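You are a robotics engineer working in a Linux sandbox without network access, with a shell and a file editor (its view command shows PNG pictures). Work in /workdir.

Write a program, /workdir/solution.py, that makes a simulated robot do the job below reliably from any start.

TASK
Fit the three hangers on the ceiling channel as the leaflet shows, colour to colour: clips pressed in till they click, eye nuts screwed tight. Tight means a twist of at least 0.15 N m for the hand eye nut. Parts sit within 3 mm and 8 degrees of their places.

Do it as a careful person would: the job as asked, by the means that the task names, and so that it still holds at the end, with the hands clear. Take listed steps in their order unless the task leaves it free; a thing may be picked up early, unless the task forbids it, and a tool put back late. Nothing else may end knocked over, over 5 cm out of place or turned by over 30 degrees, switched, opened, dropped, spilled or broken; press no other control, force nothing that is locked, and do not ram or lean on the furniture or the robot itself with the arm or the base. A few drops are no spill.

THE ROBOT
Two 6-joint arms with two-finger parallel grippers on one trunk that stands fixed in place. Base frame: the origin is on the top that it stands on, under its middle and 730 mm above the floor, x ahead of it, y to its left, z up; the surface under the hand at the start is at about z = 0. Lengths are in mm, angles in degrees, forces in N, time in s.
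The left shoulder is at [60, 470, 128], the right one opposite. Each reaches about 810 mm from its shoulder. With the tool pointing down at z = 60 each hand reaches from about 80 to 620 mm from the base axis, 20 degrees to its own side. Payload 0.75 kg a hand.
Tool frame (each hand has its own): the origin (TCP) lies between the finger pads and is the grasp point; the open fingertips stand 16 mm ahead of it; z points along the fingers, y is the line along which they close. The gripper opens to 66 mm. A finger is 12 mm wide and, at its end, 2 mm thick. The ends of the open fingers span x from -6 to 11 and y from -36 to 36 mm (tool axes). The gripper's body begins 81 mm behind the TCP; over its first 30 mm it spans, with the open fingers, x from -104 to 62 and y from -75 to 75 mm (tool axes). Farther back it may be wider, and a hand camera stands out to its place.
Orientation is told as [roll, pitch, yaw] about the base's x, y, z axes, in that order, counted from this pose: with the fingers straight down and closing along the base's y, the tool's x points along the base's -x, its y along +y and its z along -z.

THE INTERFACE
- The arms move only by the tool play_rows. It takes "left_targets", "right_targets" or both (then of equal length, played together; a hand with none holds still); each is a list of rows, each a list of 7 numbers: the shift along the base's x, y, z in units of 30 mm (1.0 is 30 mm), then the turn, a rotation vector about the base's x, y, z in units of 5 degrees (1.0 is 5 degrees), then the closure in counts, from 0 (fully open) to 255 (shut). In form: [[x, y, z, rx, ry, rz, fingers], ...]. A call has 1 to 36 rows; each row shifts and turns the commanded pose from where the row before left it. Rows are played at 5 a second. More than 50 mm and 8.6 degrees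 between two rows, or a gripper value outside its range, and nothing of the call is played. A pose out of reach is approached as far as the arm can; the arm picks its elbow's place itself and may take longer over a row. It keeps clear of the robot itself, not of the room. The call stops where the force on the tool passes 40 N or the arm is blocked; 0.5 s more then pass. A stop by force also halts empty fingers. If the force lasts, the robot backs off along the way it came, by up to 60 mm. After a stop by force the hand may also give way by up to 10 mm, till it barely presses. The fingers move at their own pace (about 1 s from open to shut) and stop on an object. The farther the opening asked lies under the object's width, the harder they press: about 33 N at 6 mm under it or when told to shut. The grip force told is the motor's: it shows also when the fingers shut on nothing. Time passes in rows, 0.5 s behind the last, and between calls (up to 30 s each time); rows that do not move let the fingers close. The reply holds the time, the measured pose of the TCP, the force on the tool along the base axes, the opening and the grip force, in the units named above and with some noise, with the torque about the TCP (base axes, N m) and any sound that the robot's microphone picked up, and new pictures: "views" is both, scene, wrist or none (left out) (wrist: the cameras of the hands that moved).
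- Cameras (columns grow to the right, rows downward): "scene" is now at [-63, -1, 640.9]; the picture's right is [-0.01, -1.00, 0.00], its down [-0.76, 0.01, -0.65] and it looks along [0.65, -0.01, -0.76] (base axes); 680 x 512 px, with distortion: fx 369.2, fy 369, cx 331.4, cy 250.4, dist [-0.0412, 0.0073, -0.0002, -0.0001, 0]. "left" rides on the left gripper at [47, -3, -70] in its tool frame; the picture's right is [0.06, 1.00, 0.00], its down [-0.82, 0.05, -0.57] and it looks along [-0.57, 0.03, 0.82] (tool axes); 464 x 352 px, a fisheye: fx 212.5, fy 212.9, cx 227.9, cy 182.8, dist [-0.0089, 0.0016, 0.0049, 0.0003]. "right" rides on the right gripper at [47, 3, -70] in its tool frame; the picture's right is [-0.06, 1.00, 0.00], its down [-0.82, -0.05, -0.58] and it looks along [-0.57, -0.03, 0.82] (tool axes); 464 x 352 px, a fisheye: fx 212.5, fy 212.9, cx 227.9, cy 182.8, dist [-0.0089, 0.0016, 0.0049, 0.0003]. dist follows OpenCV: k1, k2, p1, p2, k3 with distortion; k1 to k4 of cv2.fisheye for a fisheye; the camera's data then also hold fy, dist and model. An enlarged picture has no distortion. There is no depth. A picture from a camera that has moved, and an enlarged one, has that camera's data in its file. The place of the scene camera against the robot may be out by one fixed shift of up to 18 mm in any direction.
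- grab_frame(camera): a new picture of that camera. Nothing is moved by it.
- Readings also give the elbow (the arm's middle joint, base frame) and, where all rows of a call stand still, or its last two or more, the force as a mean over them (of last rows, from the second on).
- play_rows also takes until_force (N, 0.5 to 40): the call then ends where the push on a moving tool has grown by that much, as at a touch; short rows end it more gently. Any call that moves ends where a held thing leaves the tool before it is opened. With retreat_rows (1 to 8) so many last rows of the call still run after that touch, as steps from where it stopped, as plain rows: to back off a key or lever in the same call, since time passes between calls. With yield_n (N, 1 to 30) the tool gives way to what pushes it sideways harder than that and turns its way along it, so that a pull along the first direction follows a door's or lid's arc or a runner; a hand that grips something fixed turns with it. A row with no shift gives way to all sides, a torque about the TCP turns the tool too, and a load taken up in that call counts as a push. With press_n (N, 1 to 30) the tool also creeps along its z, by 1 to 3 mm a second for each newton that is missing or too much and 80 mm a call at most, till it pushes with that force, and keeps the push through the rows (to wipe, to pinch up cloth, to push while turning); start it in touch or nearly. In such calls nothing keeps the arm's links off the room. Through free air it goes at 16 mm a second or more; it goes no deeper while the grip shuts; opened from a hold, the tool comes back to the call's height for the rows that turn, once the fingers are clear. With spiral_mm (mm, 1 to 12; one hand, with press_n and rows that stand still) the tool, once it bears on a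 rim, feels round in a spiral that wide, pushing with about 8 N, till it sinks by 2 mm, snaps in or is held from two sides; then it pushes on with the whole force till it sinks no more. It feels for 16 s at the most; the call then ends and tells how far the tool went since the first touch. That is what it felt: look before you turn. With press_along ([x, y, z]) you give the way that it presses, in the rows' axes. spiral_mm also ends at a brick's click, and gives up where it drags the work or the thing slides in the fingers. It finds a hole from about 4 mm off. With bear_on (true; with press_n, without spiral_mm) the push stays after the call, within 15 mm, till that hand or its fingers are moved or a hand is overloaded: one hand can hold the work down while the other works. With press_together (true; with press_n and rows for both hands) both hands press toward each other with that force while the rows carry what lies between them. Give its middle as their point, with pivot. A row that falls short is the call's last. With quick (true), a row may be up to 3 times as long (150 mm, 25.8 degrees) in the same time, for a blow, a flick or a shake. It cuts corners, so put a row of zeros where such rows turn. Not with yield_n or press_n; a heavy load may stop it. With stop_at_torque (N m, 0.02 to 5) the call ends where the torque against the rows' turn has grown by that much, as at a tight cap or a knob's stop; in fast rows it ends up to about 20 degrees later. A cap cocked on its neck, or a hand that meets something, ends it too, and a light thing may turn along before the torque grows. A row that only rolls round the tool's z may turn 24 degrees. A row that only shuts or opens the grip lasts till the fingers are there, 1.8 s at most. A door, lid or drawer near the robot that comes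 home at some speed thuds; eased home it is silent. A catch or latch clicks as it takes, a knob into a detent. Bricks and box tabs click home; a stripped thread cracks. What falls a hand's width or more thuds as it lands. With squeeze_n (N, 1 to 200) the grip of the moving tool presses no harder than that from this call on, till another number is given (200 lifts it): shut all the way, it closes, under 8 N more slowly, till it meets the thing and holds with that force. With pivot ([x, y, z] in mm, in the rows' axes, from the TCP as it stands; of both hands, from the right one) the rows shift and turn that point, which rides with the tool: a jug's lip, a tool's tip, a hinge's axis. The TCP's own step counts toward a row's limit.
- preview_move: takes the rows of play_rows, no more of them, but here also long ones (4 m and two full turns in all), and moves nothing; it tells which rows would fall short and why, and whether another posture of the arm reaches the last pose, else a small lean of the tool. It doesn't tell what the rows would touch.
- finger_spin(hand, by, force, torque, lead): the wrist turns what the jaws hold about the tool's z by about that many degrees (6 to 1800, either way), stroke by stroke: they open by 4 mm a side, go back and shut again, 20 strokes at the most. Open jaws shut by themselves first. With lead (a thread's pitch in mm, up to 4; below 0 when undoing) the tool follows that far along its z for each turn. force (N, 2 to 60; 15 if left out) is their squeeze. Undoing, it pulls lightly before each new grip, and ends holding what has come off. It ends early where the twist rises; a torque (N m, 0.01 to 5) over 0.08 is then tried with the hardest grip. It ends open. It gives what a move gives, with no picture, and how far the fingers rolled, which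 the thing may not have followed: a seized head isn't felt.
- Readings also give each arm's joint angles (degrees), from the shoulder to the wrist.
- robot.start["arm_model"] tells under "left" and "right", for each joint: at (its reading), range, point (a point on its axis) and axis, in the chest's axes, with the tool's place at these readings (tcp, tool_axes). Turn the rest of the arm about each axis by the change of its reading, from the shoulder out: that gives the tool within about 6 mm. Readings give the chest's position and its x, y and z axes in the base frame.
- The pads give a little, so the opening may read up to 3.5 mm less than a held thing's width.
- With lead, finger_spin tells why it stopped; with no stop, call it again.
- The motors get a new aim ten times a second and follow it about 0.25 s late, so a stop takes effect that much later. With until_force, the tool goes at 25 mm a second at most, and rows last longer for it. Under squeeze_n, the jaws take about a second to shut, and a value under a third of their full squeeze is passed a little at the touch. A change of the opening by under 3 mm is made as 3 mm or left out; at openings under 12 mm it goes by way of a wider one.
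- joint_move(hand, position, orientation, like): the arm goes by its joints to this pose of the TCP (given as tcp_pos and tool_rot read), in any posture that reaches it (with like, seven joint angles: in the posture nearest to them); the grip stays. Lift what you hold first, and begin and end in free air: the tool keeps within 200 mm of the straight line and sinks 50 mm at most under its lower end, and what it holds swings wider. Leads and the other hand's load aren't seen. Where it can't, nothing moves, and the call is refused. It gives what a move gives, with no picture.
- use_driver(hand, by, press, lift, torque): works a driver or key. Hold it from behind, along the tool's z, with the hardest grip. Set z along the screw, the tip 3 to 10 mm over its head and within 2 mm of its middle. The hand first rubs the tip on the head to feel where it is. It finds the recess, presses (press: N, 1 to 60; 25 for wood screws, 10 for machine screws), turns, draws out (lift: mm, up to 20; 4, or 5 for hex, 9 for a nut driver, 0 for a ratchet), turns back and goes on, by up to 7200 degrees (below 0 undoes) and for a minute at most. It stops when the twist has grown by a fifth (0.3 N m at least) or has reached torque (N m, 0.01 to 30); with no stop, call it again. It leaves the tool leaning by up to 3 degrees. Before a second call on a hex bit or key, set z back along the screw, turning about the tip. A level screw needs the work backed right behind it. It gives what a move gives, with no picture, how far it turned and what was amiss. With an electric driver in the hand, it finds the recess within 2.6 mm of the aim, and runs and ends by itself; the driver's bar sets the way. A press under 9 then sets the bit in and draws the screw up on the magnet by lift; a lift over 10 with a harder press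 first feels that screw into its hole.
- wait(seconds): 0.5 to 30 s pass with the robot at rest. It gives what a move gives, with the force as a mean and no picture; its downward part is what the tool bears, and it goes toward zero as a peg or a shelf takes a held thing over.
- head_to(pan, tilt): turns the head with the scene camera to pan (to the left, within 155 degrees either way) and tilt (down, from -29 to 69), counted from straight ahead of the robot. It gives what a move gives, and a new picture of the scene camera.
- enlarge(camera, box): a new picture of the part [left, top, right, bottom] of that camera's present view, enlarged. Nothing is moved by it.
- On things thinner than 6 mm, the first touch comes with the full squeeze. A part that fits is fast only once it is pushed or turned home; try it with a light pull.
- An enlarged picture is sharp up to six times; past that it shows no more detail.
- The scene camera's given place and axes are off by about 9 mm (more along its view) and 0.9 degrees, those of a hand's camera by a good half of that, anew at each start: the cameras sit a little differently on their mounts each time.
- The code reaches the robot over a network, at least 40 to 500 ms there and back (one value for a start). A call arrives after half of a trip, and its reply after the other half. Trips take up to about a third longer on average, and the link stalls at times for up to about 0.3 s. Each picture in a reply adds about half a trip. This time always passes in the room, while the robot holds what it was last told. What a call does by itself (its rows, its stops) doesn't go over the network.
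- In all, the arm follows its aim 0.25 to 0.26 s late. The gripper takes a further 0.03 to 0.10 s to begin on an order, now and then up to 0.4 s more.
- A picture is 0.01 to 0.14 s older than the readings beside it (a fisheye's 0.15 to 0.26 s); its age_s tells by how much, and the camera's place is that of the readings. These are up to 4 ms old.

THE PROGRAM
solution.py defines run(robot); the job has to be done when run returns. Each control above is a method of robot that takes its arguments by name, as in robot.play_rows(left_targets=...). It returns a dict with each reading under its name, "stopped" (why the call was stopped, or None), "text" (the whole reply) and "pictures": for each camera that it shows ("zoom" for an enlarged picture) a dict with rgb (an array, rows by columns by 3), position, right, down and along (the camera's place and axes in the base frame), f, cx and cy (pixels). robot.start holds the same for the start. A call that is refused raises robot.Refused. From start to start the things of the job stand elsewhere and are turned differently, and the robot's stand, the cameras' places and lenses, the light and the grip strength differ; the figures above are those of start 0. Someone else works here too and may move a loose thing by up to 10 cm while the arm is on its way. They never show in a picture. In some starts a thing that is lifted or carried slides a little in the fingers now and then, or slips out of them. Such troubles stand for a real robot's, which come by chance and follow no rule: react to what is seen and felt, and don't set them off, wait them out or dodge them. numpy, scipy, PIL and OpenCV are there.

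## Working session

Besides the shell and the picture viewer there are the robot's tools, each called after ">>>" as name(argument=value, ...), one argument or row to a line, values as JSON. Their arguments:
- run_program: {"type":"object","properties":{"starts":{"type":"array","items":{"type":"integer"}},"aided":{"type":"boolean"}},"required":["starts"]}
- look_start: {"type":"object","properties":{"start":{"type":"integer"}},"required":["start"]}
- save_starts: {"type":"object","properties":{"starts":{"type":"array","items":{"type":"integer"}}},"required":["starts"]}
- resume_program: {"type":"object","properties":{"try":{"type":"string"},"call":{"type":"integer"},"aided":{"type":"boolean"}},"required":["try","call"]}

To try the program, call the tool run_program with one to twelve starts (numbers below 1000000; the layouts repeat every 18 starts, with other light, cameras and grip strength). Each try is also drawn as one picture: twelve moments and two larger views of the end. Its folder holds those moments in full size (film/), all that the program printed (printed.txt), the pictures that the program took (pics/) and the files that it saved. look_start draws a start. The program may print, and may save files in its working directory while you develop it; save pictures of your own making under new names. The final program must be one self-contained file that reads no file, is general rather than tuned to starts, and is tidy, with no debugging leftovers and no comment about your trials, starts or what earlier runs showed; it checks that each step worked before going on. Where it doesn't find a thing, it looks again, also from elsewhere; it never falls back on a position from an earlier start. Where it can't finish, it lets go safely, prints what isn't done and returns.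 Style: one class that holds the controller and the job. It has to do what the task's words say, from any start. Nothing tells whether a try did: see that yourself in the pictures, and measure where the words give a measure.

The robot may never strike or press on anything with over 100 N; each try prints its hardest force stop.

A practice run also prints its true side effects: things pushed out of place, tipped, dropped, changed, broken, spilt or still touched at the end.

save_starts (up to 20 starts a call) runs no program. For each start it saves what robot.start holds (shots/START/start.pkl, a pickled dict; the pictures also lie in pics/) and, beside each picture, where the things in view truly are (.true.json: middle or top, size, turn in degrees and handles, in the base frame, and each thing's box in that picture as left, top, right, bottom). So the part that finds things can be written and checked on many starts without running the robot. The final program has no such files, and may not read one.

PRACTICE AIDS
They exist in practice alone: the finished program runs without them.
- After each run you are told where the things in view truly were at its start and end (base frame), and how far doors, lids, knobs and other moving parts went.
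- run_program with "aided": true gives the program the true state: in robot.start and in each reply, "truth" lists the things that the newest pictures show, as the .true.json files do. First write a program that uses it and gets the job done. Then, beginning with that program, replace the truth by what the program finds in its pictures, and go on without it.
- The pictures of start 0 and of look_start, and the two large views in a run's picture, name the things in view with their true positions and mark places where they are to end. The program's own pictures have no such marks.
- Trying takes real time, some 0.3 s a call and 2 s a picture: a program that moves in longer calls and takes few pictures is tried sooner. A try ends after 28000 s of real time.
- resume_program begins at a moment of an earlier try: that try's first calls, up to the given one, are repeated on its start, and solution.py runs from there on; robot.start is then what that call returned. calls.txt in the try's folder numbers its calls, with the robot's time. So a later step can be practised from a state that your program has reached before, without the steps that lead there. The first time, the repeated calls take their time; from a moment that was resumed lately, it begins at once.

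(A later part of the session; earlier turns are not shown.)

```bash
cd /workdir; cat src/a_geom.py src/b_board.py src/c_shapes.py
```

```text
"""Fits three acoustic hangers (clip, rubber damper, eye nut) on a ceiling channel."""
from functools import lru_cache
from itertools import cycle, islice, product
from types import SimpleNamespace as Record

import cv2
import numpy as np
from scipy.optimize import least_squares
from scipy.spatial.transform import Rotation

# Lengths are in mm and angles in degrees. A pose is a 4 x 4 matrix in the base frame.
EX, EY, EZ = np.eye(3)
DOWN = np.diag([-1.0, 1.0, -1.0])
HANDS = ("right", "left")


# ---------------------------------------------------------------- poses

def turn(axis, angle=1.0):
    return cv2.Rodrigues(np.radians(np.asarray(axis, float) * angle))[0]


def turn_vector(matrix):
    return np.degrees(Rotation.from_matrix(matrix).as_rotvec())


def pose(rotation=np.eye(3), position=(0, 0, 0)):
    result = np.eye(4)
    result[:3, :3], result[:3, 3] = rotation, position
    return result


def inverse(a):
    return pose(a[:3, :3].T, -a[:3, :3].T @ a[:3, 3])


def carry(a, points):
    return np.asarray(points, float) @ a[:3, :3].T + a[:3, 3]


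def shifted(a, shift):
    return pose(a[:3, :3], a[:3, 3] + shift)


def nudged(a, step):
    """The pose shifted by step[:3] and turned about its own origin by step[3:]."""
    return pose(turn(step[3:]) @ a[:3, :3], a[:3, 3] + step[:3])


def gap(a, b):
    """The step that nudges a to b."""
    return np.r_[b[:3, 3] - a[:3, 3], turn_vector(b[:3, :3] @ a[:3, :3].T)]


def norm(v):
    return np.linalg.norm(v, axis=-1)


def unit(v):
    return v / (norm(v)[..., None] + 1e-12)


def angle_between(a, b):
    return np.degrees(np.arccos(np.clip(unit(a) @ unit(b), -1, 1)))


def swing(a, b):
    """The shortest rotation that takes direction a to direction b."""
    return turn(unit(np.cross(a, b)), angle_between(a, b))


def heading(v):
    return np.degrees(np.arctan2(v[1], v[0]))


def wrap(angle, period=360.0):
    return (angle + period / 2) % period - period / 2


def pointing_down(position, yaw=0.0):
    return pose(turn(EZ, yaw) @ DOWN, position)


# ---------------------------------------------------------------- the arms

SHOULDER = {"left": np.array([60.0, 470.0, 128.0]), "right": np.array([60.0, -470.0, 128.0])}
AXES = np.array([EZ, EY, EY, EZ, EY, EZ])
LINKS = np.array([[0, 0, 0], [59.55, 0, 300], [0, 0, 200], [0, 0, 100], [0, 0, 104.7], [0, 0, 95]], float)
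JOINT_LOW = np.array([-170, -100, 20, -165, 12, -171])
JOINT_HIGH = np.array([170, 67, 172, 165, 122, 171])
LINK_MASSES = ((1, (0, 0, 200), 0.8), (2, (0, 0, 100), 0.33), (3, (0, 0, 80), 0.41),
               (4, (0, 0, 60), 0.12), (5, (-15, 0, -20), 0.7))


def link_poses(hand, joints):
    """The poses of the six links and of the tool."""
    rotation, position, poses = np.eye(3), SHOULDER[hand], []
    for axis, link, angle in zip(AXES, LINKS, joints):
        rotation = rotation @ turn(axis, angle)
        poses.append(pose(rotation, position))
        position = position + rotation @ link
    return poses + [pose(rotation, position)]


def forward(hand, joints):
    return link_poses(hand, joints)[-1]


def backward(hand, tool):
    """The joint angles for a tool pose (elbow up, wrist bent forward), or None out of reach."""
    wrist = tool[:3, 3] - (LINKS[4, 2] + LINKS[5, 2]) * tool[:3, 2] - SHOULDER[hand]
    upper, lower = norm(LINKS[1]), LINKS[2, 2] + LINKS[3, 2]
    crook = np.arctan2(LINKS[1, 0], LINKS[1, 2])
    cosine = (wrist @ wrist - upper ** 2 - lower ** 2) / (2 * upper * lower)
    if abs(cosine) > 1:
        return None
    bend = np.arccos(cosine)
    lift = np.arctan2(norm(wrist[:2]), wrist[2]) - np.arctan2(lower * np.sin(bend), upper + lower * cosine)
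    arm = np.degrees([np.arctan2(wrist[1], wrist[0]), lift - crook, bend + crook])
    m = (turn(EZ, arm[0]) @ turn(EY, arm[1] + arm[2])).T @ tool[:3, :3]
    return np.r_[arm, np.degrees([np.arctan2(m[1, 2], m[0, 2]), np.arccos(np.clip(m[2, 2], -1, 1)),
                                  np.arctan2(m[2, 1], -m[2, 0])])]


def gravity_torques(hand, joints):
    links, torques = link_poses(hand, joints), np.zeros(6)
    for link, centre, mass in LINK_MASSES:
        at = carry(links[link], centre)
        for i in range(link + 1):
            arm, axis = at - links[i][:3, 3], links[i][:3, :3] @ AXES[i]
            torques[i] += (axis[1] * arm[0] - axis[0] * arm[1]) * mass * 9.81e-3
    return torques


# ---------------------------------------------------------------- pictures

def make_view(picture):
    u, _, vt = np.linalg.svd(np.array([picture["right"], picture["down"], picture["along"]]).T)
    told = pose(u @ vt, picture["position"])
    rgb = np.ascontiguousarray(picture["rgb"])
    return Record(rgb=rgb, told=told, pose=told, size=np.array(rgb.shape[1::-1]), model=picture.get("model"),
                  focal=np.array([picture["f"], picture.get("fy", picture["f"])]),
                  centre=np.array([picture["cx"], picture["cy"]]), dist=picture.get("dist"),
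                  smooth=cv2.GaussianBlur(rgb.astype(np.float32), (0, 0), 0.9), hidden=None)


def project(view, points):
    local = (np.asarray(points, float) - view.pose[:3, 3]) @ view.pose[:3, :3]
    flat, depth, k = local[..., :2], local[..., 2:], view.dist
    if view.model == "fisheye":
        radius = norm(flat)[..., None] + 1e-9
        angle = np.arctan2(radius, depth)
        flat = flat / radius * angle * np.polyval([k[3], k[2], k[1], k[0], 1], angle ** 2)
    else:
        flat = flat / np.maximum(depth, 1e-3)
        if view.model:
            flat = flat * np.polyval([k[1], k[0], 1], norm(flat)[..., None] ** 2)
    return flat * view.focal + view.centre


def on_plane(view, pixels, height):
    """Where the rays through pixels of an enlarged picture meet a level plane."""
    flat = (np.asarray(pixels, float) - view.centre) / view.focal
    rays = np.concatenate([flat, np.ones_like(flat[..., :1])], -1) @ view.pose[:3, :3].T
    return view.pose[:3, 3] + rays * (height - view.pose[2, 3]) / rays[..., 2:]


def border_distance(view, pixels):
    return np.minimum(pixels, view.size - 1 - pixels).min(-1)


def sample(image, pixels):
    pixels = np.clip(pixels, -1e4, 1e4).astype(np.float32)
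    if pixels.ndim == 2:
        return sample(image, pixels[None])[0]
    return cv2.remap(image, pixels[..., 0], pixels[..., 1], cv2.INTER_LINEAR, borderMode=cv2.BORDER_REPLICATE)


def grid(xs, ys, height):
    x, y = np.meshgrid(xs, ys, indexing="ij")
    return np.stack([x, y, np.full(x.shape, float(height))], -1)


def mosaic(views, points):
    """The colours that the views show at a grid of points, and which of them they show."""
    colours, best = np.zeros(points.shape[:2] + (3,), np.float32), np.zeros(points.shape[:2])
    for view in views:
        pixels = project(view, points)
        inside = border_distance(view, pixels)
        colours[inside > best] = sample(view.smooth, pixels)[inside > best]
        best = np.maximum(best, inside)
    return colours, best > 1


def blur(image, sigma):
    return cv2.GaussianBlur(image.astype(np.float32), (0, 0), sigma)


def grow(mask, radius):
    disc = cv2.getStructuringElement(cv2.MORPH_ELLIPSE, (2 * radius + 1, 2 * radius + 1))
    return cv2.dilate(mask.astype(np.uint8), disc) > 0


def grain(colours, valid, fine, coarse):
    """The surface's texture, free of its lighting."""
    light = np.log(colours.mean(-1) + 6) * valid
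    fine, coarse = (blur(light, s) / (blur(valid, s) + 1e-4) for s in (fine, coarse))
    return ((fine - coarse) * valid).astype(np.float32)


def peak_offset(before, at, after):
    return np.clip(0.5 * (before - after) / (before - 2 * at + after - 1e-9), -0.5, 0.5)


# ---------------------------------------------------------------- the board and its texture

BOARD_HALF, BOARD_TOP, CHANNEL_X = np.array([162.5, 420.0]), 15.0, -70.0


def woodiness(colours):
    """High on the light, yellow table and low on the brown board."""
    r, g, b = np.moveaxis(np.log(colours + 4), -1, 0)
    return g + 0.5 * (2 * g - r - b)


def board_outline():
    """Points round the board, in its own frame, and the way out of it at each."""
    t = np.linspace(-0.95, 0.95, 60)
    one, zero = np.ones_like(t), np.zeros_like(t)
    rim = np.vstack([np.c_[one, t, zero], np.c_[-one, t, zero], np.c_[t, one, zero], np.c_[t, -one, zero]])
    outward = np.trunc(rim)
    points = rim * np.r_[BOARD_HALF, 0]
    points[outward[:, 0] >= 0, 2] = BOARD_TOP
    return points, outward


def find_board(views):
    """The rough pose of the board, and how clearly its outline shows."""
    cell = 3.0
    xs, ys = np.arange(0, 750, cell), np.arange(-800, 800, cell)
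    colours, seen = mosaic(views, grid(xs, ys, BOARD_TOP))
    slopes = [np.clip(g, -0.03, 0.03) * ~grow(~seen, 4) for g in np.gradient(blur(woodiness(colours), 2))]
    points, outward = board_outline()
    best = (None, -np.inf)
    for yaw in np.arange(-24, 24.1, 1.5):
        for scale in (0.96, 1.0, 1.04):
            at = np.round((points @ turn(EZ, yaw).T)[:, :2] * scale / cell).astype(int)
            low, total = at.min(0), 0
            for slope, weight in zip(slopes, turn(EZ, yaw) @ outward.T):
                kernel = np.zeros(at.max(0) - low + 1, np.float32)
                kernel[tuple((at - low).T)] = weight / (0.03 * len(at))
                total = total + cv2.matchTemplate(slope.astype(np.float32), kernel, cv2.TM_CCORR)
            i, j = np.unravel_index(total.argmax(), total.shape)
            if total[i, j] > best[1]:
                best = (pose(turn(EZ, yaw), (xs[i - low[0]], ys[j - low[1]], 0)), total[i, j])
    return best


def camera_from_board(views, board):
    """Corrects the pose that the views share by the board's known size; gives the share of its outline that fits."""
    points, outward = board_outline()
    clear = (outward[:, 0] < 1) | (np.abs(points[:, 1]) > 240)
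    points, outward = points[clear], outward[clear]
    points, along = carry(board, points), np.cross(EZ, outward) @ board[:3, :3].T
    start, step, found = views[0].pose, np.zeros(6), []

    def misfit(trial):
        for each in views:
            each.pose = nudged(start, trial)
        return np.concatenate([((project(v, p) - px) * n).sum(1) for v, p, px, n in found])

    for reach in (36, 24, 16, 10, 6, 4, 3):
        found.clear()
        for view in views:
            use = border_distance(view, project(view, points)) > reach + 4
            if not use.any():
                continue
            px = project(view, points[use])
            tangent = unit(project(view, points[use] + along[use]) - px)
            normal, offsets = tangent[:, ::-1] * [-1, 1], np.arange(-reach, reach + 0.1, 0.5)
            line = px[:, None] + normal[:, None] * offsets[:, None]
            profile = np.mean([sample(view.smooth, line + k * tangent[:, None]) for k in (-4, -2, 0, 2, 4)], 0)
            shade = (profile / (profile.mean(1, keepdims=True) + 4)) @ [-2, 3.15, -1]
            rise = np.gradient(cv2.GaussianBlur(shade, (25, 1), min(reach / 3, 4), sigmaY=0.01), axis=1)
            row, i = np.arange(len(px)), rise[:, 1:-1].argmax(1) + 1
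            at = offsets[i] + 0.5 * peak_offset(rise[row, i - 1], rise[row, i], rise[row, i + 1])
            found.append((view, points[use], px + normal * at[:, None], normal))
        step = least_squares(misfit, step, loss="cauchy", f_scale=reach / 6, x_scale=[10, 10, 10, 1, 1, 1]).x
        errors = misfit(step)
    return np.mean(np.abs(errors) < 1.5)


def beyond_board(board, points):
    """How far points lie outside the board's outline; negative over the board."""
    return (np.abs(carry(inverse(board), points)[..., :2]) - BOARD_HALF).max(-1)


def ground(board, points, overhang=0.0):
    return np.where(beyond_board(board, points) < overhang, BOARD_TOP, 0.0)


def make_map(views, board):
    """The texture of board and table, millimetre by millimetre."""
    points = carry(board, grid(np.arange(-330, 330), np.arange(-560, 640), 0))
    points[..., 2] = ground(board, points)
    colours, seen = mosaic(views, points)
    x, y, _ = np.moveaxis(carry(inverse(board), points), -1, 0)
    outside = beyond_board(board, points)
    flat = (outside < -3) | (outside > 18)
    flat &= ~((np.abs(x + 65) < 42) & (np.abs(y) < 200)) & ~((x > 158) & (np.abs(y) < 270))
    return Record(points=points, valid=seen & flat, grain=grain(colours, seen & flat, 1.2, 6))


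def match_texture(chart, view, stride, half, reach):
    """Patches of a hand camera's picture that are found again in the map: their places and pixels."""
    points, valid = chart.points[::stride, ::stride], chart.valid[::stride, ::stride]
    rays = view.pose[:3, 3] - points
    steep = rays[..., 2] > 0.38 * norm(rays)
    if not steep.any():
        return np.zeros((0, 3)), np.zeros((0, 2))
    rows, cols = np.nonzero(steep)
    part = np.s_[max(rows.min() - reach, 0):rows.max() + reach, max(cols.min() - reach, 0):cols.max() + reach]
    points, pixels = points[part], project(view, points[part])
    valid = valid[part] & steep[part] & (border_distance(view, pixels) > 1) & (norm(pixels - view.centre) < 228)
    valid &= sample(view.hidden, pixels) == 0
    seen = grain(sample(view.smooth if stride > 1 else view.rgb, pixels), valid, 1.2 / stride ** 0.5, 6 / stride)
    known = (blur(chart.grain, 0.65 * stride) if stride > 1 else chart.grain)[::stride, ::stride][part]
    known = cv2.copyMakeBorder(known, reach, reach, reach, reach, cv2.BORDER_CONSTANT)
    whole = cv2.erode(valid.astype(np.uint8), np.ones((2 * half + 1,) * 2, np.uint8), borderValue=0)
    spacing = half if whole.sum() > 150 * half ** 2 else half // 2
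    places, found = [], []
    for i, j in np.argwhere(whole[::spacing, ::spacing]) * spacing:
        window = known[i - half:i + half + 2 * reach + 1, j - half:j + half + 2 * reach + 1]
        score = cv2.matchTemplate(window, seen[i - half:i + half + 1, j - half:j + half + 1], cv2.TM_CCOEFF_NORMED)
        p, q = np.unravel_index(score.argmax(), score.shape)
        if score[p, q] > 0.5 and 0 < p < 2 * reach and 0 < q < 2 * reach:
            di = p - reach + peak_offset(*score[p - 1:p + 2, q])
            dj = q - reach + peak_offset(*score[p, q - 1:q + 2])
            places.append(points[i, j] + di * unit((points[1, 0] - points[0, 0]) * [1, 1, 0]) * stride
                          + dj * unit((points[0, 1] - points[0, 0]) * [1, 1, 0]) * stride)
            found.append(pixels[i, j])
    return np.reshape(places, (-1, 3)), np.reshape(found, (-1, 2))


def locate_camera(chart, view, lost):
    """Corrects a hand camera's pose by the texture; gives the pose's covariance, or None if it isn't found."""
    start = view.pose
    stages = ((2, 14, 32, (24, 10, 4, 2)), (2, 12, 8, (4, 2))) if lost else ()
    for stride, half, reach, scales in stages + ((1, 14, 7, (2, 0.7)), (1, 14, 3, (0.4,))):
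        places, pixels = match_texture(chart, view, stride, half, reach)
        if len(places) < 15:
            view.pose = start
            return None
        before, step = view.pose, np.zeros(6)

        def misfit(trial):
            view.pose = nudged(before, trial)
            return np.r_[(project(view, places) - pixels).ravel(), trial / [30, 30, 30, 8, 8, 8]]

        for scale in scales:
            solved = least_squares(misfit, step, loss="cauchy", f_scale=scale, x_scale=[3, 3, 3, 1, 1, 1])
            step = solved.x
        errors = norm(misfit(step)[:-6].reshape(-1, 2))
    if np.sum(errors < 1) < max(15, 0.55 * len(errors)):
        view.pose = start
        return None
    return np.linalg.inv(solved.jac.T @ solved.jac) * (2 * np.median(errors)) ** 2


# ---------------------------------------------------------------- the arms' true poses

# Spreads of: the shoulder's place, the joints' zeros, their sag per N m, the camera's place and turn on its mount.
ERROR_SPREAD = np.array([20, 20, 2] + [2.0] * 6 + [0.01, 0.03, 0.1, 0.3, 0.3, 0.05] + [4, 4, 6] + [0.6] * 3)
SIGHTING_NOISE = np.diag(np.array([0.25] * 3 + [0.07] * 3) ** 2)


def true_tool(hand, errors, joints, torques=None):
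    torques = gravity_torques(hand, joints) if torques is None else torques
    return shifted(forward(hand, joints + errors[3:9] + errors[9:15] * torques), errors[:3])


def true_mount(mount, errors):
    return mount @ nudged(np.eye(4), errors[15:])


def joints_for(hand, errors, tool):
    """The joint readings at which the tool truly has this pose, or None out of reach."""
    joints = backward(hand, shifted(tool, -errors[:3]))
    if joints is None:
        return None
    joints = joints - errors[3:9]
    return joints - errors[9:15] * gravity_torques(hand, joints)


def fit_errors(hand, mount, sightings, errors):
    """The arm's errors that explain best where its camera was seen to be."""
    def misfit(trial):
        camera = true_mount(mount, trial)
        gaps = [s.weight @ gap(true_tool(hand, trial, s.joints, s.torques) @ camera, s.camera) for s in sightings]
        return np.concatenate(gaps + [trial / ERROR_SPREAD])

    return least_squares(misfit, errors, loss="soft_l1", f_scale=2, x_scale=ERROR_SPREAD, max_nfev=12, ftol=1e-4).x


# ---------------------------------------------------------------- shapes, and fitting them to pictures

def circle(count):
    angles = np.arange(count) * 2 * np.pi / count
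    return np.c_[np.cos(angles), np.sin(angles), np.zeros(count)]


CORNERS = np.array(list(np.ndindex(2, 2, 2))) * 2.0 - 1


# A shape is a list of solids. A solid's pieces are the corners of the convex bodies that make it up.

def rod(radius, low, high, paint="metal", bore=0.0, floor=-np.inf):
    pieces = np.vstack([circle(16) * radius + EZ * z for z in (low, high)])[None]
    return Record(form="rod", radius=radius, low=low, high=high, paint=paint, bore=bore, floor=floor, pieces=pieces)


def block(low, high, paint="metal"):
    middle, half = np.add(low, high) / 2, np.abs(np.subtract(high, low)) / 2
    return Record(form="block", middle=middle, half=half, paint=paint, pieces=(middle + CORNERS * half)[None])


def ring(radius, wire, height):
    cuts = np.array([EZ * height + out * radius + wire * np.array([out, -out, EY, -EY])
                     for out in circle(12)[:, [0, 2, 1]]])
    pieces = np.concatenate([cuts, np.roll(cuts, 1, 0)], 1)
    return Record(form="ring", radius=radius, wire=wire, height=height, paint="metal", pieces=pieces)


def corners_of(shape):
    return np.vstack([solid.pieces.reshape(-1, 3) for solid in shape])


def middle_of(shape):
    corners = corners_of(shape)
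    return (corners.min(0) + corners.max(0)) / 2


def distance_to(shape, points):
    """How far points in a shape's frame lie outside it; negative inside."""
    x, y, z = np.moveaxis(points, -1, 0)
    off_axis, nearest = np.hypot(x, y), np.inf
    for solid in shape:
        if solid.form == "block":
            beyond = np.abs(points - solid.middle) - solid.half
            distance = norm(np.maximum(beyond, 0)) + np.minimum(beyond.max(-1), 0)
        elif solid.form == "ring":
            distance = np.hypot(np.hypot(x, z - solid.height) - solid.radius, y) - solid.wire
        else:
            distance = np.maximum(off_axis - solid.radius, np.maximum(solid.low - z, z - solid.high))
            if solid.bore:
                distance = np.maximum(distance, np.minimum(solid.bore - off_axis, z - solid.floor))
        nearest = np.minimum(nearest, distance)
    return nearest


def edges_of(solid, eye):
    """Points on the edges and outlines of a solid as seen from an eye, and the edges' directions."""
    def straight(a, b):
        count = int(min(norm(b - a) / 1.5, 30)) + 1
        return a + (b - a) * ((np.arange(count) + 1.0) / (count + 1))[:, None], np.tile(unit(b - a), (count, 1))

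    if solid.form == "block":
        corners = solid.pieces[0]
        return [straight(corners[i], corners[i | bit]) for i in range(8) for bit in (1, 2, 4) if not i & bit]
    if solid.form == "ring":
        out = circle(40)[:, [0, 2, 1]]
        middles, along = out * solid.radius + EZ * solid.height, np.cross(EY, out)
        return [(middles + side * solid.wire * unit(np.cross(along, middles - eye)), along) for side in (-1, 1)]
    rims = [(solid.radius, solid.low), (solid.radius, solid.high)] + [(solid.bore, solid.high)] * bool(solid.bore)
    edges = [(circle(int(12 + 3 * r)) * r + EZ * z, np.cross(EZ, circle(int(12 + 3 * r)))) for r, z in rims]
    spread = np.degrees(np.arccos(min(solid.radius / (norm(eye[:2]) + 1e-6), 1)))
    for side in (-1, 1):
        foot = turn(EZ, heading(eye) + side * spread) @ EX * solid.radius
        edges.append(straight(foot + EZ * solid.low, foot + EZ * solid.high))
    return edges


def visible_edges(shape, place, view, screens=()):
    """The points of a shape's edges that show in a view, in its own frame, with their directions and solids."""
    eye = carry(inverse(place), view.pose[:3, 3])
    edges = [(p, t, np.full(len(p), i)) for i, solid in enumerate(shape) for p, t in edges_of(solid, eye)]
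    points, along, solids = (np.concatenate(column) for column in zip(*edges))
    pixels = project(view, carry(place, points))
    shows = (border_distance(view, pixels) > 3) & (np.abs((unit(points - eye) * along).sum(1)) < 0.93)
    if view.hidden is not None:
        shows &= sample(view.hidden, pixels) == 0
    points, along, solids = points[shows], along[shows], solids[shows]
    rays = points[:, None] + unit(eye - points)[:, None] * np.r_[0.5, 1:8, 8:62:2][:, None]
    shows = distance_to(shape, rays).min(1, initial=1) > -0.15
    for other, other_place in screens:
        shows &= distance_to(other, carry(inverse(other_place) @ place, rays)).min(1, initial=1) > 0.3
    return points[shows], along[shows], solids[shows]


def find_edges(view, points, along, reach):
    """The picture's edges within reach (mm) of points: their pixels, normals and strengths, and pixels per mm."""
    pixels = project(view, points)
    tangent = unit(project(view, points + 0.5 * along) - pixels)
    normal, scale = tangent[:, ::-1] * [-1, 1], view.focal[0] / np.median(norm(points - view.pose[:3, 3]))
    step = max(0.5, reach * scale / 14)
    offsets = np.arange(-1, 1.001, 1 / np.ceil(reach * scale / step + 2)) * (reach * scale + 2 * step)
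    line = pixels[:, None] + normal[:, None] * offsets[:, None]
    profile = np.mean([sample(view.smooth, line + k * max(step, 1) * tangent[:, None]) for k in (-1.5, 0, 1.5)], 0)
    slope = np.gradient(np.log(profile + 12), axis=1)
    shade = slope.mean(-1, keepdims=True)
    strength = np.sqrt(shade[..., 0] ** 2 + 6 * norm(slope - shade) ** 2)
    peaks = (strength[:, 1:-1] >= strength[:, :-2]) & (strength[:, 1:-1] > strength[:, 2:])
    liking = np.minimum(strength[:, 1:-1], 0.12) * peaks / (1 + (offsets[1:-1] / (0.6 * reach * scale)) ** 2)
    row, i = np.arange(len(points)), liking.argmax(1) + 1
    at = offsets[i] + (offsets[1] - offsets[0]) * peak_offset(*(strength[row, i + k] for k in (-1, 0, 1)))
    return pixels + normal * at[:, None], normal, np.where(liking.max(1) > 0, strength[row, i], 0), scale


def fit_edges(shape, place, looks, spread, reaches, screens=()):
    """Fits a shape to views. Spread is how far its place is trusted: along, then about the base axes.

    Gives the place, and the share of the shape's edges that lie on edges of the pictures."""
    centre = carry(place, middle_of(shape))
    step, share = np.zeros(6), 0.0

    def moved(trial):
        return nudged(pose(position=centre), trial) @ shifted(place, -centre)

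    for reach in reaches:
        at, found = moved(step), []
        for view in looks:
            points, along, _ = visible_edges(shape, at, view, screens)
            if len(points) > 8:
                pixels, normals, strength, scale = find_edges(view, carry(at, points), along @ at[:3, :3].T, reach)
                blur_px = max(reach * scale / 4, 0.5)
                found.append((view, points, pixels, normals, np.minimum(strength / 0.04, 1), blur_px, scale))
        if not found:
            return place, 0.0

        def misses(trial):
            return [((project(view, carry(moved(trial), points)) - pixels) * normals).sum(1)
                    for view, points, pixels, normals, *_ in found]

        def misfit(trial):
            soft = [0.4 * weight * np.sign(miss) * np.sqrt(np.log1p((miss / blur_px) ** 2))
                    for miss, (*_, weight, blur_px, _) in zip(misses(trial), found)]
            return np.concatenate(soft + [trial / spread])

        step = least_squares(misfit, step, x_scale=np.minimum(spread, 1), max_nfev=8, ftol=1e-3).x
        share = np.mean([np.mean((np.abs(miss) < max(0.35 * scale, 0.7)) * weight)
                         for miss, (*_, weight, _, scale) in zip(misses(step), found)])
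    return moved(step), share


def silhouette(shape, place, view):
    """A picture of a shape: 1 where it is metal and 2 where it is coloured."""
    picture, eye = np.zeros(view.size[::-1], np.uint8), carry(inverse(place), view.pose[:3, 3])
    for solid in sorted(shape, key=lambda s: -abs(eye[2] - s.pieces[..., 2].mean())):
        for pixels in project(view, carry(place, solid.pieces)):
            hull = cv2.convexHull((np.clip(pixels, -3000, 3000) * 8).astype(np.int32))
            cv2.fillConvexPoly(picture, hull, 1 if solid.paint == "metal" else 2, shift=3)
    return picture
```

```bash
cd /workdir; cat src/d_parts.py src/d_room.py
```

```text
# ---------------------------------------------------------------- the parts, and finding them

# A part's z is its axis, from its foot up. A seat's x runs along the channel, from the board under the mark's middle.
SHAPES = {
    "clip": [block((-19.75, -16.8, 0.2), (19.75, 16.8, 18.7)), rod(19.35, 18.7, 32.7, "colour", 15.7, 22),
             rod(3.05, 22, 56.7), rod(2.1, 56.7, 57.7)],
    "damper": [rod(15, 2.5, 9.6, "colour"), rod(15, 16.4, 23.5, "colour"), rod(13.7, 0, 26, "colour", 3.6)],
    "nut": [rod(12, 0, 3.1), rod(7, 3.1, 20.9), rod(3.05, 20.9, 51), ring(11.9, 3, 65)]}
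SEAT = [block((-12, -12, 1.1), (12, 12, 1.2), "colour")] + [solid for s in (-1, 1) for solid in (
    block((s * 21.25, -8, 1.2), (s * 22.75, 8, 4.2)), block((-45, s * 17.8, 17), (45, s * 22.5, 18)),
    block((-45, s * 21, 0), (45, s * 22.5, 17)))]
COLOURS = ("green", "blue", "red")
STACK = {"clip": 1.2, "damper": 22.0, "nut": 48.0}  # the height of a fitted clip over its seat, and of the others over it
ENTRY = {"clip": 17.0, "damper": 35.7, "nut": 9.7}  # how high over its place a part first meets the hanger
GRIP_HEIGHT = {"clip": 24, "damper": 29, "nut": 67}
# How a part can rest: its tilt, its roll about its axis, the height of its middle, and the turn that repeats its look.
RESTS = {"clip": ((0, 0, 29, 180), (81, 90, 21, 360), (90, 0, 20, 360)),
         "damper": ((0, 0, 13, 15), (90, 0, 15, 180)),
         "nut": ((0, 0, 40, 180), (97, 90, 7, 360))}
ROLLED_NUT = ((99, 50, 5, 360), (99, 130, 5, 360), (99, 0, 5, 360))  # the ring may dip where it overhangs the board
NUT_BALANCE = 29.0  # the height of the nut's centre of mass
OVERHANG = 14.0  # a part whose middle is no farther beyond the board's edge lies on the board


def hanger_shape(count):
    """A clip, with its damper if count is 2."""
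    damper = [rod(s.radius, s.low + STACK["damper"], s.high + STACK["damper"], s.paint, s.bore) for s in SHAPES["damper"]]
    return SHAPES["clip"] + damper * (count > 1)


def resting(kind, rest, yaw, middle):
    rotation = turn(EZ, yaw) @ turn(EY, rest[0]) @ turn(EZ, rest[1])
    return pose(rotation, middle - rotation @ middle_of(SHAPES[kind]))


def bedded(place, roll, board, eye):
    """The place of a lying nut that looks the same from an eye but rests on what is under it, such as the board's edge."""
    ends, along, slopes = carry(place, [0 * EZ, 80 * EZ]), np.arange(81.0), np.arange(-0.45, 0.2, 0.01)
    girth = np.interp(along, (3, 4, 21, 22), (12, 7, 7, 3))
    girth += abs(np.cos(np.radians(roll))) * np.sqrt(np.maximum(12 ** 2 - (along - 65) ** 2, 0))
    for _ in range(4):
        feet = (ground(board, np.linspace(*ends, len(along))) + girth - np.outer(slopes, along)).max(1)
        best = (feet + NUT_BALANCE * slopes).argmin()
        heights = feet[best] + slopes[best] * along[[0, -1]]
        ends = eye + (ends - eye) * ((heights - eye[2]) / (ends[:, 2] - eye[2]))[:, None]
    return resting("nut", (angle_between(ends[1] - ends[0], EZ), roll), heading(ends[1] - ends[0]), ends.mean(0))


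def tilt_of(place):
    return angle_between(place[:3, 2], EZ)


def paint_evidence(colours):
    """For each paint, from -1 to 1, how surely each pixel shows it."""
    r, g, b = np.moveaxis(np.log(colours + 6), -1, 0)
    leads = {"green": 2 * g - r - b - 0.5, "blue": b - r - 0.3, "red": np.minimum(r + b - 2 * g - 0.35, r - b - 0.5),
             "cloth": np.minimum(r - b - 0.95, 0.3 - np.abs(r + b - 2 * g))}
    return {paint: np.clip(lead / 0.15, -1, 1) for paint, lead in leads.items()}


def edge_field(image, full):
    """Each edge as a vector of twice its angle, of length 1 from a slope of full on."""
    dy, dx = np.gradient(image, axis=(0, 1))
    field = np.stack([(dx * dx - dy * dy).sum(-1), (2 * dx * dy).sum(-1)], -1)
    size = norm(field)[..., None] + 1e-9
    return field / size * np.minimum(np.sqrt(size) / full, 1)


def evidence_in(view, screens):
    """What a close-up shows of the paints, of metal and of edges, but for the known things that screen it."""
    evidence, light = paint_evidence(view.smooth), np.log(view.smooth + 12)
    around = np.log(cv2.medianBlur(view.smooth.astype(np.uint8), 61) + 12.0)
    r, g, b = np.moveaxis(light - around, -1, 0)
    grey = np.clip((b - r) / 0.05 - 1 + np.clip(g / 0.2, 0, 1.5), -1, 1)
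    evidence["metal"] = np.minimum(grey, -np.max(list(evidence.values()), 0))
    evidence["edges"] = blur(edge_field(light, 0.12), 0.8)
    for image in evidence.values():
        image[~view.seen] = 0
    for shape, place, colour in screens:
        covered = grow(silhouette(shape, place, view), 2)
        for paint in {"metal", "edges", colour or "metal"}:
            evidence[paint][covered] = 0
    return evidence


def close_up(views, target, half=75):
    """A picture made from views with one eye, that looks at a target with one pixel to the millimetre."""
    eye = views[0].pose[:3, 3]
    aimed = pose(swing(views[0].pose[:3, 2], target - eye) @ views[0].pose[:3, :3], eye)
    distance, span = norm(target - eye), np.arange(-half, half + 1)
    view = Record(pose=aimed, size=np.array([len(span)] * 2), model=None, dist=None, hidden=None,
                  focal=np.array([distance] * 2), centre=np.array([half, half], float))
    points = carry(aimed, grid(span, span, distance).swapaxes(0, 1))
    view.smooth, view.seen = mosaic(views, points)
    for each in views:
        if each.hidden is not None:
            pixels = project(each, points)
            view.seen &= (sample(each.hidden, pixels) == 0) | (border_distance(each, pixels) < 0)
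    view.seen = ~grow(~view.seen, 2)
    return view


def best_rests(view, evidence, kind, colour, board, reach):
    """For each way that a part can rest, the place near the middle of a close-up that explains it best."""
    maps = np.dstack([evidence[colour or "metal"], evidence["metal"], evidence["edges"]]).astype(np.float32)
    maps = cv2.copyMakeBorder(maps, *[reach] * 4, cv2.BORDER_CONSTANT)
    parts, target = [], carry(view.pose, EZ * view.focal[0])
    for rest in RESTS[kind] + ROLLED_NUT * bool(kind == "nut" and -40 < beyond_board(board, target) < 30):
        height = ground(board, target, OVERHANG) + rest[2]
        best = Record(kind=kind, colour=colour, on=None, share=-1)
        for yaw in np.arange(0, rest[3], 6 if kind == "nut" else 12):
            picture = silhouette(SHAPES[kind], resting(kind, rest, yaw, on_plane(view, view.centre, height)), view)
            x, y, w, h = cv2.boundingRect(grow(picture, 3).astype(np.uint8))
            picture = picture[y:y + h, x:x + w]
            rim = grow(picture, 3) & ~grow(picture, 1)
            masks = np.dstack([picture == 2, picture == 1]).astype(float)
            outline = edge_field(blur(masks, 0.8), 0.45)
            model = np.dstack([masks[..., 0] - rim * bool(colour), 0.4 * masks[..., 1] - 0.4 * rim, 2.5 * outline])
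            scores = cv2.matchTemplate(maps[y:y + h + 2 * reach, x:x + w + 2 * reach], model.astype(np.float32),
                                       cv2.TM_CCORR) / np.abs(model).sum()
            if scores.max() > best.share:
                pixel = np.array(np.unravel_index(scores.argmax(), scores.shape))[::-1] - reach + view.centre
                middle = on_plane(view, pixel, ground(board, on_plane(view, pixel, BOARD_TOP + rest[2]), OVERHANG) + rest[2])
                best.share, best.place = scores.max(), resting(kind, rest, yaw, middle)
        if kind == "nut" and rest[0]:
            best.place = bedded(best.place, rest[1], board, view.pose[:3, 3])
        parts.append(best)
    return parts


def refit(views, part, reaches):
    """Fits a resting part to the views' edges. Only a near camera can tell its height."""
    near = norm(views[0].pose[:3, 3] - part.place[:3, 3]) < 300
    lean = 0.7 if tilt_of(part.place) < 3 else 4
    spread = np.array([5, 5, 4 if near else 0.3, lean, lean, 10])
    part.place, edges = fit_edges(SHAPES[part.kind], part.place, views, spread, reaches + (0.8, 0.5) * bool(near))
    return edges


def best_part(views, view, kind, colour, board, screens, known=None):
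    """The part's likeliest place near the middle of a close-up, fitted to the views' edges, and how well it fits."""
    evidence = evidence_in(view, screens)
    parts = best_rests(view, evidence, kind, colour, board, 30)
    most = max(part.share for part in parts)
    if known is not None:
        parts.append(Record(kind=kind, colour=colour, on=None, share=most, place=known))
    for part in parts:
        part.fit = part.edges = 0.0
        if part.share > max(most - 0.1, 0.2):
            edges = part.edges = refit(views, part, (3.5, 2, 1.2))
            painted = evidence[colour][silhouette(SHAPES[kind], part.place, view) == 2].mean() if colour else 1
            part.fit = (edges + part.share) / 2 * np.clip(painted + 0.3, 0, 1)
    return max(parts, key=lambda part: part.fit)


def likeliest(shape, paint, places, view, count):
    """Of many places for a shape, some unlike ones at which it follows a picture's edges and its paint's border best."""
    points, along, _ = visible_edges(shape, places[0], Record(**{**vars(view), "hidden": None}))
    scale = view.focal[0] / norm(carry(places[0], middle_of(shape)) - view.pose[:3, 3])
    field = blur(edge_field(np.log(view.smooth + 12), 0.04) * (view.hidden == 0)[..., None], 0.7 * scale)

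    def edges_at(place):
        pixels = project(view, carry(place, points))
        return pixels, unit(project(view, carry(place, points + 0.5 * along)) - pixels)[:, ::-1] * [-1, 1]

    def across(image, pixels, normals):
        return sample(image, pixels + 1.5 * scale * normals) - sample(image, pixels - 1.5 * scale * normals)

    def score(place):
        pixels, normals = edges_at(place)
        x, y = normals.T
        total = (sample(field, pixels) * np.c_[x * x - y * y, 2 * x * y]).sum(1) + border * across(paint, pixels, normals)
        return np.sum(total * (border_distance(view, pixels) > 0))

    border, best = across(np.float32(silhouette(shape, places[0], view) == 2), *edges_at(places[0])), []
    for place in sorted(places, key=score, reverse=True):
        if len(best) < count and all(norm(carry(place, points) - carry(other, points)).max() > 3.5 for other in best):
            best.append(place)
    return best


def find_grip(shape, colour, grip, view):
    """How a part sits between the fingers, where it may have slid or swung, and how well that fits; in the tool's frame."""
    paint = np.float32(paint_evidence(view.smooth)[colour] / 2 + 0.5 if colour else 0 * view.hidden)
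    expected = len(visible_edges(shape, grip, view)[0])

    def fitted_from(place):
        place, share = fit_edges(shape, place, [view], np.array([2, 0.4, 2, 0.7, 2.5, 0.7]), (3, 2, 1.2, 0.8, 0.5))
        share *= min(len(visible_edges(shape, place, view)[0]) / (expected + 1), 1)
        if colour:
            drawn = silhouette(shape, place, view)
            inside, rim = (mask & (view.hidden == 0) for mask in (drawn == 2, grow(drawn, 12) & ~grow(drawn, 3)))
            share *= min(paint[inside].sum() / (inside.sum() + 1) - paint[rim].sum() / (rim.sum() + 1) + 0.1, 1)
        return place, share

    stayed = fitted_from(grip)
    if stayed[1] > 0.75:
        return stayed
    slides = product(range(-12, 13, 2), range(-8, 23, 3), range(-35, 36, 5))
    places = [grip] + [pose(turn(EY, swung), (x, 0, z)) @ grip for x, z, swung in slides]
    slid = max(map(fitted_from, likeliest(shape, paint, places, view, 8)), key=lambda found: found[1])
    return slid if slid[1] > stayed[1] + 0.08 else stayed


def blobs(mask, points, least):
    """Points spread over the larger patches of a mask."""
    _, labels, stats, _ = cv2.connectedComponentsWithStats(mask.astype(np.uint8))
    seeds = []
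    for label in np.nonzero(stats[1:, 4] >= least)[0] + 1:
        patch = points[labels == label]
        while len(patch) >= least:
            seeds.append(patch[norm(patch - patch[norm(patch - patch.mean(0)).argmax()]) < 85].mean(0))
            patch = patch[norm(patch - seeds[-1]) > 48]
    return seeds


def overview_of(views, board, screens):
    """The evidence over the whole place of work, and where each of its pixels lies at a part's height."""
    eye, ahead = views[0].pose[:3, 3], np.mean([on_plane(view, view.size / 2, 28) for view in views], 0)
    overview = close_up(views, ahead, int(0.8 * norm(ahead - eye)))
    at = on_plane(overview, grid(*[np.arange(overview.size[0])] * 2, 0).swapaxes(0, 1)[..., :2], 28)
    overview.seen &= ((at - eye) @ overview.pose[:3, 2] > 0) & (norm(at - eye) < 2.2 * eye[2])
    x, y, _ = np.moveaxis(carry(inverse(board), at), -1, 0)
    overview.seen &= (beyond_board(board, at) < 220) & ((x < 185) | (np.abs(y) > 240)) & (y > -510)
    return overview, evidence_in(overview, screens), at


def find_parts(views, board, wanted, screens):
    """The loose parts that the scene camera's views show; wanted lists their kinds and colours."""
    _, evidence, at = overview_of(views, board, screens)
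    evidence["metal"] = np.minimum(blur(evidence["metal"], 1), 3 * blur(norm(evidence["edges"]), 3) - 1)
    trials = [Record(kind=kind, colour=colour, view=close_up(views, seed), part=None)
              for kind, colour in dict.fromkeys(wanted)
              for seed in blobs(evidence[colour or "metal"] > 0.2, at, 120 if colour else 200)]
    parts, wanted, screens = [], list(wanted), list(screens)
    for colours in (COLOURS, (None,)):
        while True:
            left = [trial for trial in trials if (trial.kind, trial.colour) in wanted and trial.colour in colours]
            for trial in left:
                trial.part = trial.part or best_part(views, trial.view, trial.kind, trial.colour, board, screens)
            part = max((trial.part for trial in left), key=lambda p: p.fit, default=None)
            if part is None or part.fit < 0.32:
                break
            parts.append(part)
            middle = carry(part.place, middle_of(SHAPES[part.kind]))
            part.views = [max(views, key=lambda view: border_distance(view, project(view, middle)))]
            wanted.remove((part.kind, part.colour))
            screens.append((SHAPES[part.kind], part.place, part.colour))
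            for trial in left:
                if norm(trial.part.place[:3, 3] - part.place[:3, 3]) < 80 and trial.colour == part.colour:
                    trial.part = None
    return parts


def find_seats(views, board):
    """The seat in the channel at each coloured mark that shows."""
    points = carry(board, grid(CHANNEL_X + np.arange(-6, 12), np.arange(-175, 175), BOARD_TOP + 1.2))
    evidence, seats = paint_evidence(mosaic(views, points)[0]), {}
    for colour in COLOURS:
        share = np.clip(evidence[colour], 0, 1).mean(0)
        score = np.convolve(share, np.r_[[-1] * 6, [1] * 25, [-1] * 6] / 25, "same")
        if score.max() > 0.4:
            middle = carry(board, (CHANNEL_X, np.convolve(score, np.ones(5), "same").argmax() - 175, BOARD_TOP))
            seats[colour] = pose(board[:3, :3] @ turn(EZ, 90), middle)
    return seats


def find_leaflet(view, board):
    """The pose of the foot of the leaflet that leans back behind the board; it is less yellow than the table."""
    foot = board @ pose(turn(EY, 19), (BOARD_HALF[0] + 2, 0, 0))
    colours = np.log(mosaic([view], carry(foot, grid(np.arange(30, 90), np.arange(-340, 341), 0)[..., ::-1]))[0] + 6)
    yellow = np.median(colours @ [0, 1.3, -1], 0)
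    score = np.convolve(yellow, np.r_[[1] * 20, [-1] * 20, [0] * 371, [-1] * 20, [1] * 20], "valid")
    return foot @ pose(position=(score.argmax() - len(score) // 2) * EY)


def find_cloth(views, board):
    """Strips that cover the cloth beside the board."""
    points, cell = carry(board, grid(np.arange(-300, 300, 2), np.arange(-700, 700, 2), 4)), 6
    colours, seen = mosaic(views, points)
    cloth = (paint_evidence(colours)["cloth"] > 0) & seen & (beyond_board(board, points) > 0)
    cloth = cv2.erode(cloth.astype(np.uint8), np.ones((4, 4)))
    cloth = cv2.morphologyEx(cloth, cv2.MORPH_CLOSE, np.ones((25, 25)))[::cell, ::cell]
    strips = []
    for row, flags in enumerate(cloth):
        for first, after in np.nonzero(np.diff(np.r_[0, flags, 0]))[0].reshape(-1, 2):
            low, high = 2 * cell * (np.array([(row, first), (row + 1, after)]) - 0.5) - (300, 700)
            strips.append([block(np.r_[low, 0], np.r_[high, 40])])
    return strips


# ---------------------------------------------------------------- keeping clear of things

FULL_OPENING = 66.0
FINGER = ((16, 4.5, 2), (2, 7, 10), (-36, 12, 36), (-75, 17, 36))  # at each z: half its width, and its thickness
GRIPPER = [block((-24, -75, -111), (24, 75, -72)), block((-112, -25, -138), (-60, 25, -92)),
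           block((-60, -20, -125), (24, 20, -95)), block((24, -9, -100), (60, 9, -62)),
           block((-25, -25, -225), (25, 25, -111))]
TABLE = [block((-2000, -2000, -100), (2000, 2000, 0))]
ARM_FOOT, MAST, CHEST = [rod(105, 0, 25), rod(75, 0, 170)], [rod(60, 0, 700)], [rod(38, 80, 180)]
LEAFLET = [block((0, -215, 0), (200, 215, 290))]
# These are given in the board's frame.
BOARD = [block(np.r_[-BOARD_HALF - 3, 0], np.r_[BOARD_HALF + 3, BOARD_TOP])]
CHANNEL = [block((CHANNEL_X + side * x0, y0, BOARD_TOP), (CHANNEL_X + side * x1, y1, top)) for side in (-1, 1)
           for x0, x1, y0, y1, top in ((17.8, 22.5, -180, 180, 33), (0, 22.5, -180, 180, 16.2), (0, 22.5, 180, 191, 30),
                                       (0, 22.5, -191, -180, 30), (22.5, 32, -165, -135, 27), (22.5, 32, -15, 15, 27),
                                       (22.5, 32, 135, 165, 27))]
PEGS = [block((x - 2.5, y - 2.5, 15), (x + 2.5, y + 2.5, 27)) for x, y in ((51, -242), (-8.5, -332.5), (-79, -252))]


def finger_pieces(opening):
    return [np.array([(x * half, side * (opening / 2 + y * thick), z) for x in (-1, 1) for y in (0, 1) for z, half, thick in cuts])
            for side in (-1, 1) for cuts in zip(FINGER, FINGER[1:])]


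def skin(piece, spacing):
    """Points over the faces of a piece with eight corners."""
    corners = piece.reshape(2, 2, 2, 3)
    shares = [np.linspace(0, 1, int(norm(np.diff(corners, axis=i)).max() / spacing) + 2) for i in range(3)]
    points = np.einsum("ia,jb,kc,abcd->ijkd", *[np.c_[1 - share, share] for share in shares], corners)
    inner = np.zeros(points.shape[:3], bool)
    inner[1:-1, 1:-1, 1:-1] = True
    return points[~inner]


@lru_cache(maxsize=None)
def hand_points(opening):
    """Points over the gripper, and the room that each of them needs."""
    points = np.vstack([skin(piece, 5 if piece[:, 2].min() > -40 else 10) for piece in finger_pieces(opening)]
                       + [skin(solid.pieces[0], 14) for solid in GRIPPER])
    return points, np.clip(0.06 * (16 - points[:, 2]), 0, 8)


def finger_mask(view, tool, opening):
    mask = np.zeros(view.size[::-1], np.uint8)
    for piece in finger_pieces(opening):
        pixels = np.clip(project(view, carry(tool, skin(piece, 10))), -5000, 5000)
        cv2.fillConvexPoly(mask, cv2.convexHull(pixels.astype(np.int32)), 255)
    return grow(mask, int(view.focal[0] / 60)).astype(np.uint8)


def arm_points(hand, joints, opening):
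    """Points over the gripper and along the forearm, and the room that each of them needs."""
    links, (points, needs) = link_poses(hand, joints), hand_points(int(opening))
    forearm = np.linspace(links[2][:3, 3], links[4][:3, 3], 8)
    return np.vstack([carry(links[-1], points), forearm]), np.r_[needs, [45] * len(forearm)]


def obstacle(shape, place=np.eye(4), room=2.0):
    corners = carry(place, corners_of(shape))
    return Record(shape=shape, into=inverse(place), room=room, low=corners.min(0), high=corners.max(0))


def clearance(obstacles, points, needs=0.0, most=30.0):
    """By how much points keep farther from the obstacles than they need."""
    needs, least = np.broadcast_to(needs, len(points)), most
    low, high = (points - needs[:, None]).min(0), (points + needs[:, None]).max(0)
    for each in obstacles:
        reach = max(least, 0) + each.room
        if (each.low < high + reach).all() and (each.high > low - reach).all():
            near = (np.maximum(each.low - points, points - each.high).max(1) < needs + reach).nonzero()[0]
            if len(near):
                distances = distance_to(each.shape, carry(each.into, points[near])) - needs[near]
                least = min(least, distances.min() - each.room)
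    return least


def joint_margin(joints):
    return -np.inf if joints is None else np.minimum(joints - JOINT_LOW, JOINT_HIGH - joints).min()


def backed(tool, distance):
    return shifted(tool, -distance * tool[:3, 2])


def raised(hand, joints, height, pull):
    """The joint angles with the wrist lifted and drawn in, and the tool turned as little as may be."""
    tool = shifted(forward(hand, joints), height * EZ)
    for drawn in range(pull, 400, 10):
        found = backward(hand, shifted(tool, turn(EZ, joints[0]) @ EX * -drawn))
        if found is not None and found[2] > min(JOINT_LOW[2] + 8, joints[2] - 0.1):
            if np.abs(found - joints)[[3, 5]].max() > 25:
                found[3:] = joints[3:]
            return np.clip(found, JOINT_LOW, JOINT_HIGH)
    return joints


# ---------------------------------------------------------------- ways to hold the parts

def hold(spin, lean, height, depth, width, gap, flip=0, cost=0.0):
    """A grasp in a part's frame. The jaws close across its axis, and the tool leans on it about that line.

    The tool's z crosses the axis at the height, by depth ahead of the TCP. The fingers come in with a gap a side."""
    rotation = turn(EZ, spin) @ turn(EY, -lean) @ DOWN @ turn(EZ, flip)
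    return Record(tool=pose(rotation, height * EZ - depth * rotation[:, 2]), width=width, opening=width + 2 * gap,
                  cost=cost + 0.4 * max(9 - gap, 0))


def fitting_holds(part):
    """The grasps from above in which a standing part can be fitted."""
    if tilt_of(part.place) > 12:
        return []
    if part.kind == "clip":
        return [hold(spin, 0, 18, 6, 40, gap) for gap in (9, 5) for spin in (90, 270)]
    if part.kind == "damper":
        return [hold(spin, 0, 20, 9, 30, gap) for gap in (10, 5) for spin in range(0, 360, 20)]
    return [hold(spin, 0, 65, 2, 6, 12) for spin in (0, 180)]


def moving_holds(part):
    """The grasps in which a part can be stood up or carried elsewhere. Of each list of values the first is the best."""
    def holds(spins, widths, *values, cost=0.0):
        return [hold(spin, lean, height, depth, width, gap, flip, cost + 0.6 * (i + j + k))
                for (spin, width), flip, gap in product(zip(spins, cycle(widths)), (0, 180), (10, 5))
                for (i, lean), (j, height), (k, depth) in product(*map(enumerate, values))]

    def above(grasps, least):
        return [each for each in grasps if carry(each.tool, [(-6, 0, 16), (6, 0, 16)])[:, 2].min() > least]

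    standing, level = tilt_of(part.place) < 30, heading(-part.place[2, :3])
    if part.kind == "nut" and standing:
        return holds((0, 180), (6,), (0, 25), (65,), (2,))
    if part.kind == "nut":
        shank = holds((level,), (6,), (62, 56, 68, 50, 80, 97, 112), (37, 42, 33, 30), (7, 9, 10.5, 11.5, 12.5))
        hexagon = holds((level,), (14,), (62, 56, 68, 50, 80, 97), (16, 14), (9, 11), cost=3)
        eye = holds((level,), (30,), (80, 68, 97), (65,), (10.5, 11.5, 12.5), cost=9)
        return above(shank, 23) + above(hexagon, 5) + eye * bool(abs(abs(level) - 90) < 20)
    if standing:
        spins, widths = (range(0, 360, 90), (38, 40)) if part.kind == "clip" else (range(0, 360, 30), (30,))
        return holds(spins, widths, (0, 20, 40), (18,), (6,))
    spin = 90 * round(level / 90) if part.kind == "clip" else level
    width = 30 if part.kind == "damper" else 40 if spin % 180 else 38
    return holds((spin,), (width,), (45, 52, 38, 60, 70, 81, 96, 110), (15,), (6, 12, 17))


def stands_up(grasp):
    """Whether the gripper keeps off the ground when the part in this grasp stands."""
    points, needs = hand_points(int(grasp.opening))
    return (carry(grasp.tool, points)[:, 2] - needs).min() > 1


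def places_on(kind, rotation, spots):
    """The places, with their costs, of a part that is turned so, in any heading, and stands with its middle over a spot."""
    lowest, middle = (corners_of(SHAPES[kind]) @ rotation.T)[:, 2].min(), rotation @ middle_of(SHAPES[kind])
    return [(cost, pose(turn(EZ, yaw), spot) @ pose(rotation, -np.r_[middle[:2], lowest]))
            for cost, spot in spots for yaw in range(0, 360, 30)]


def centre_of(part):
    return carry(part.place, middle_of(SHAPES[part.kind]))
```

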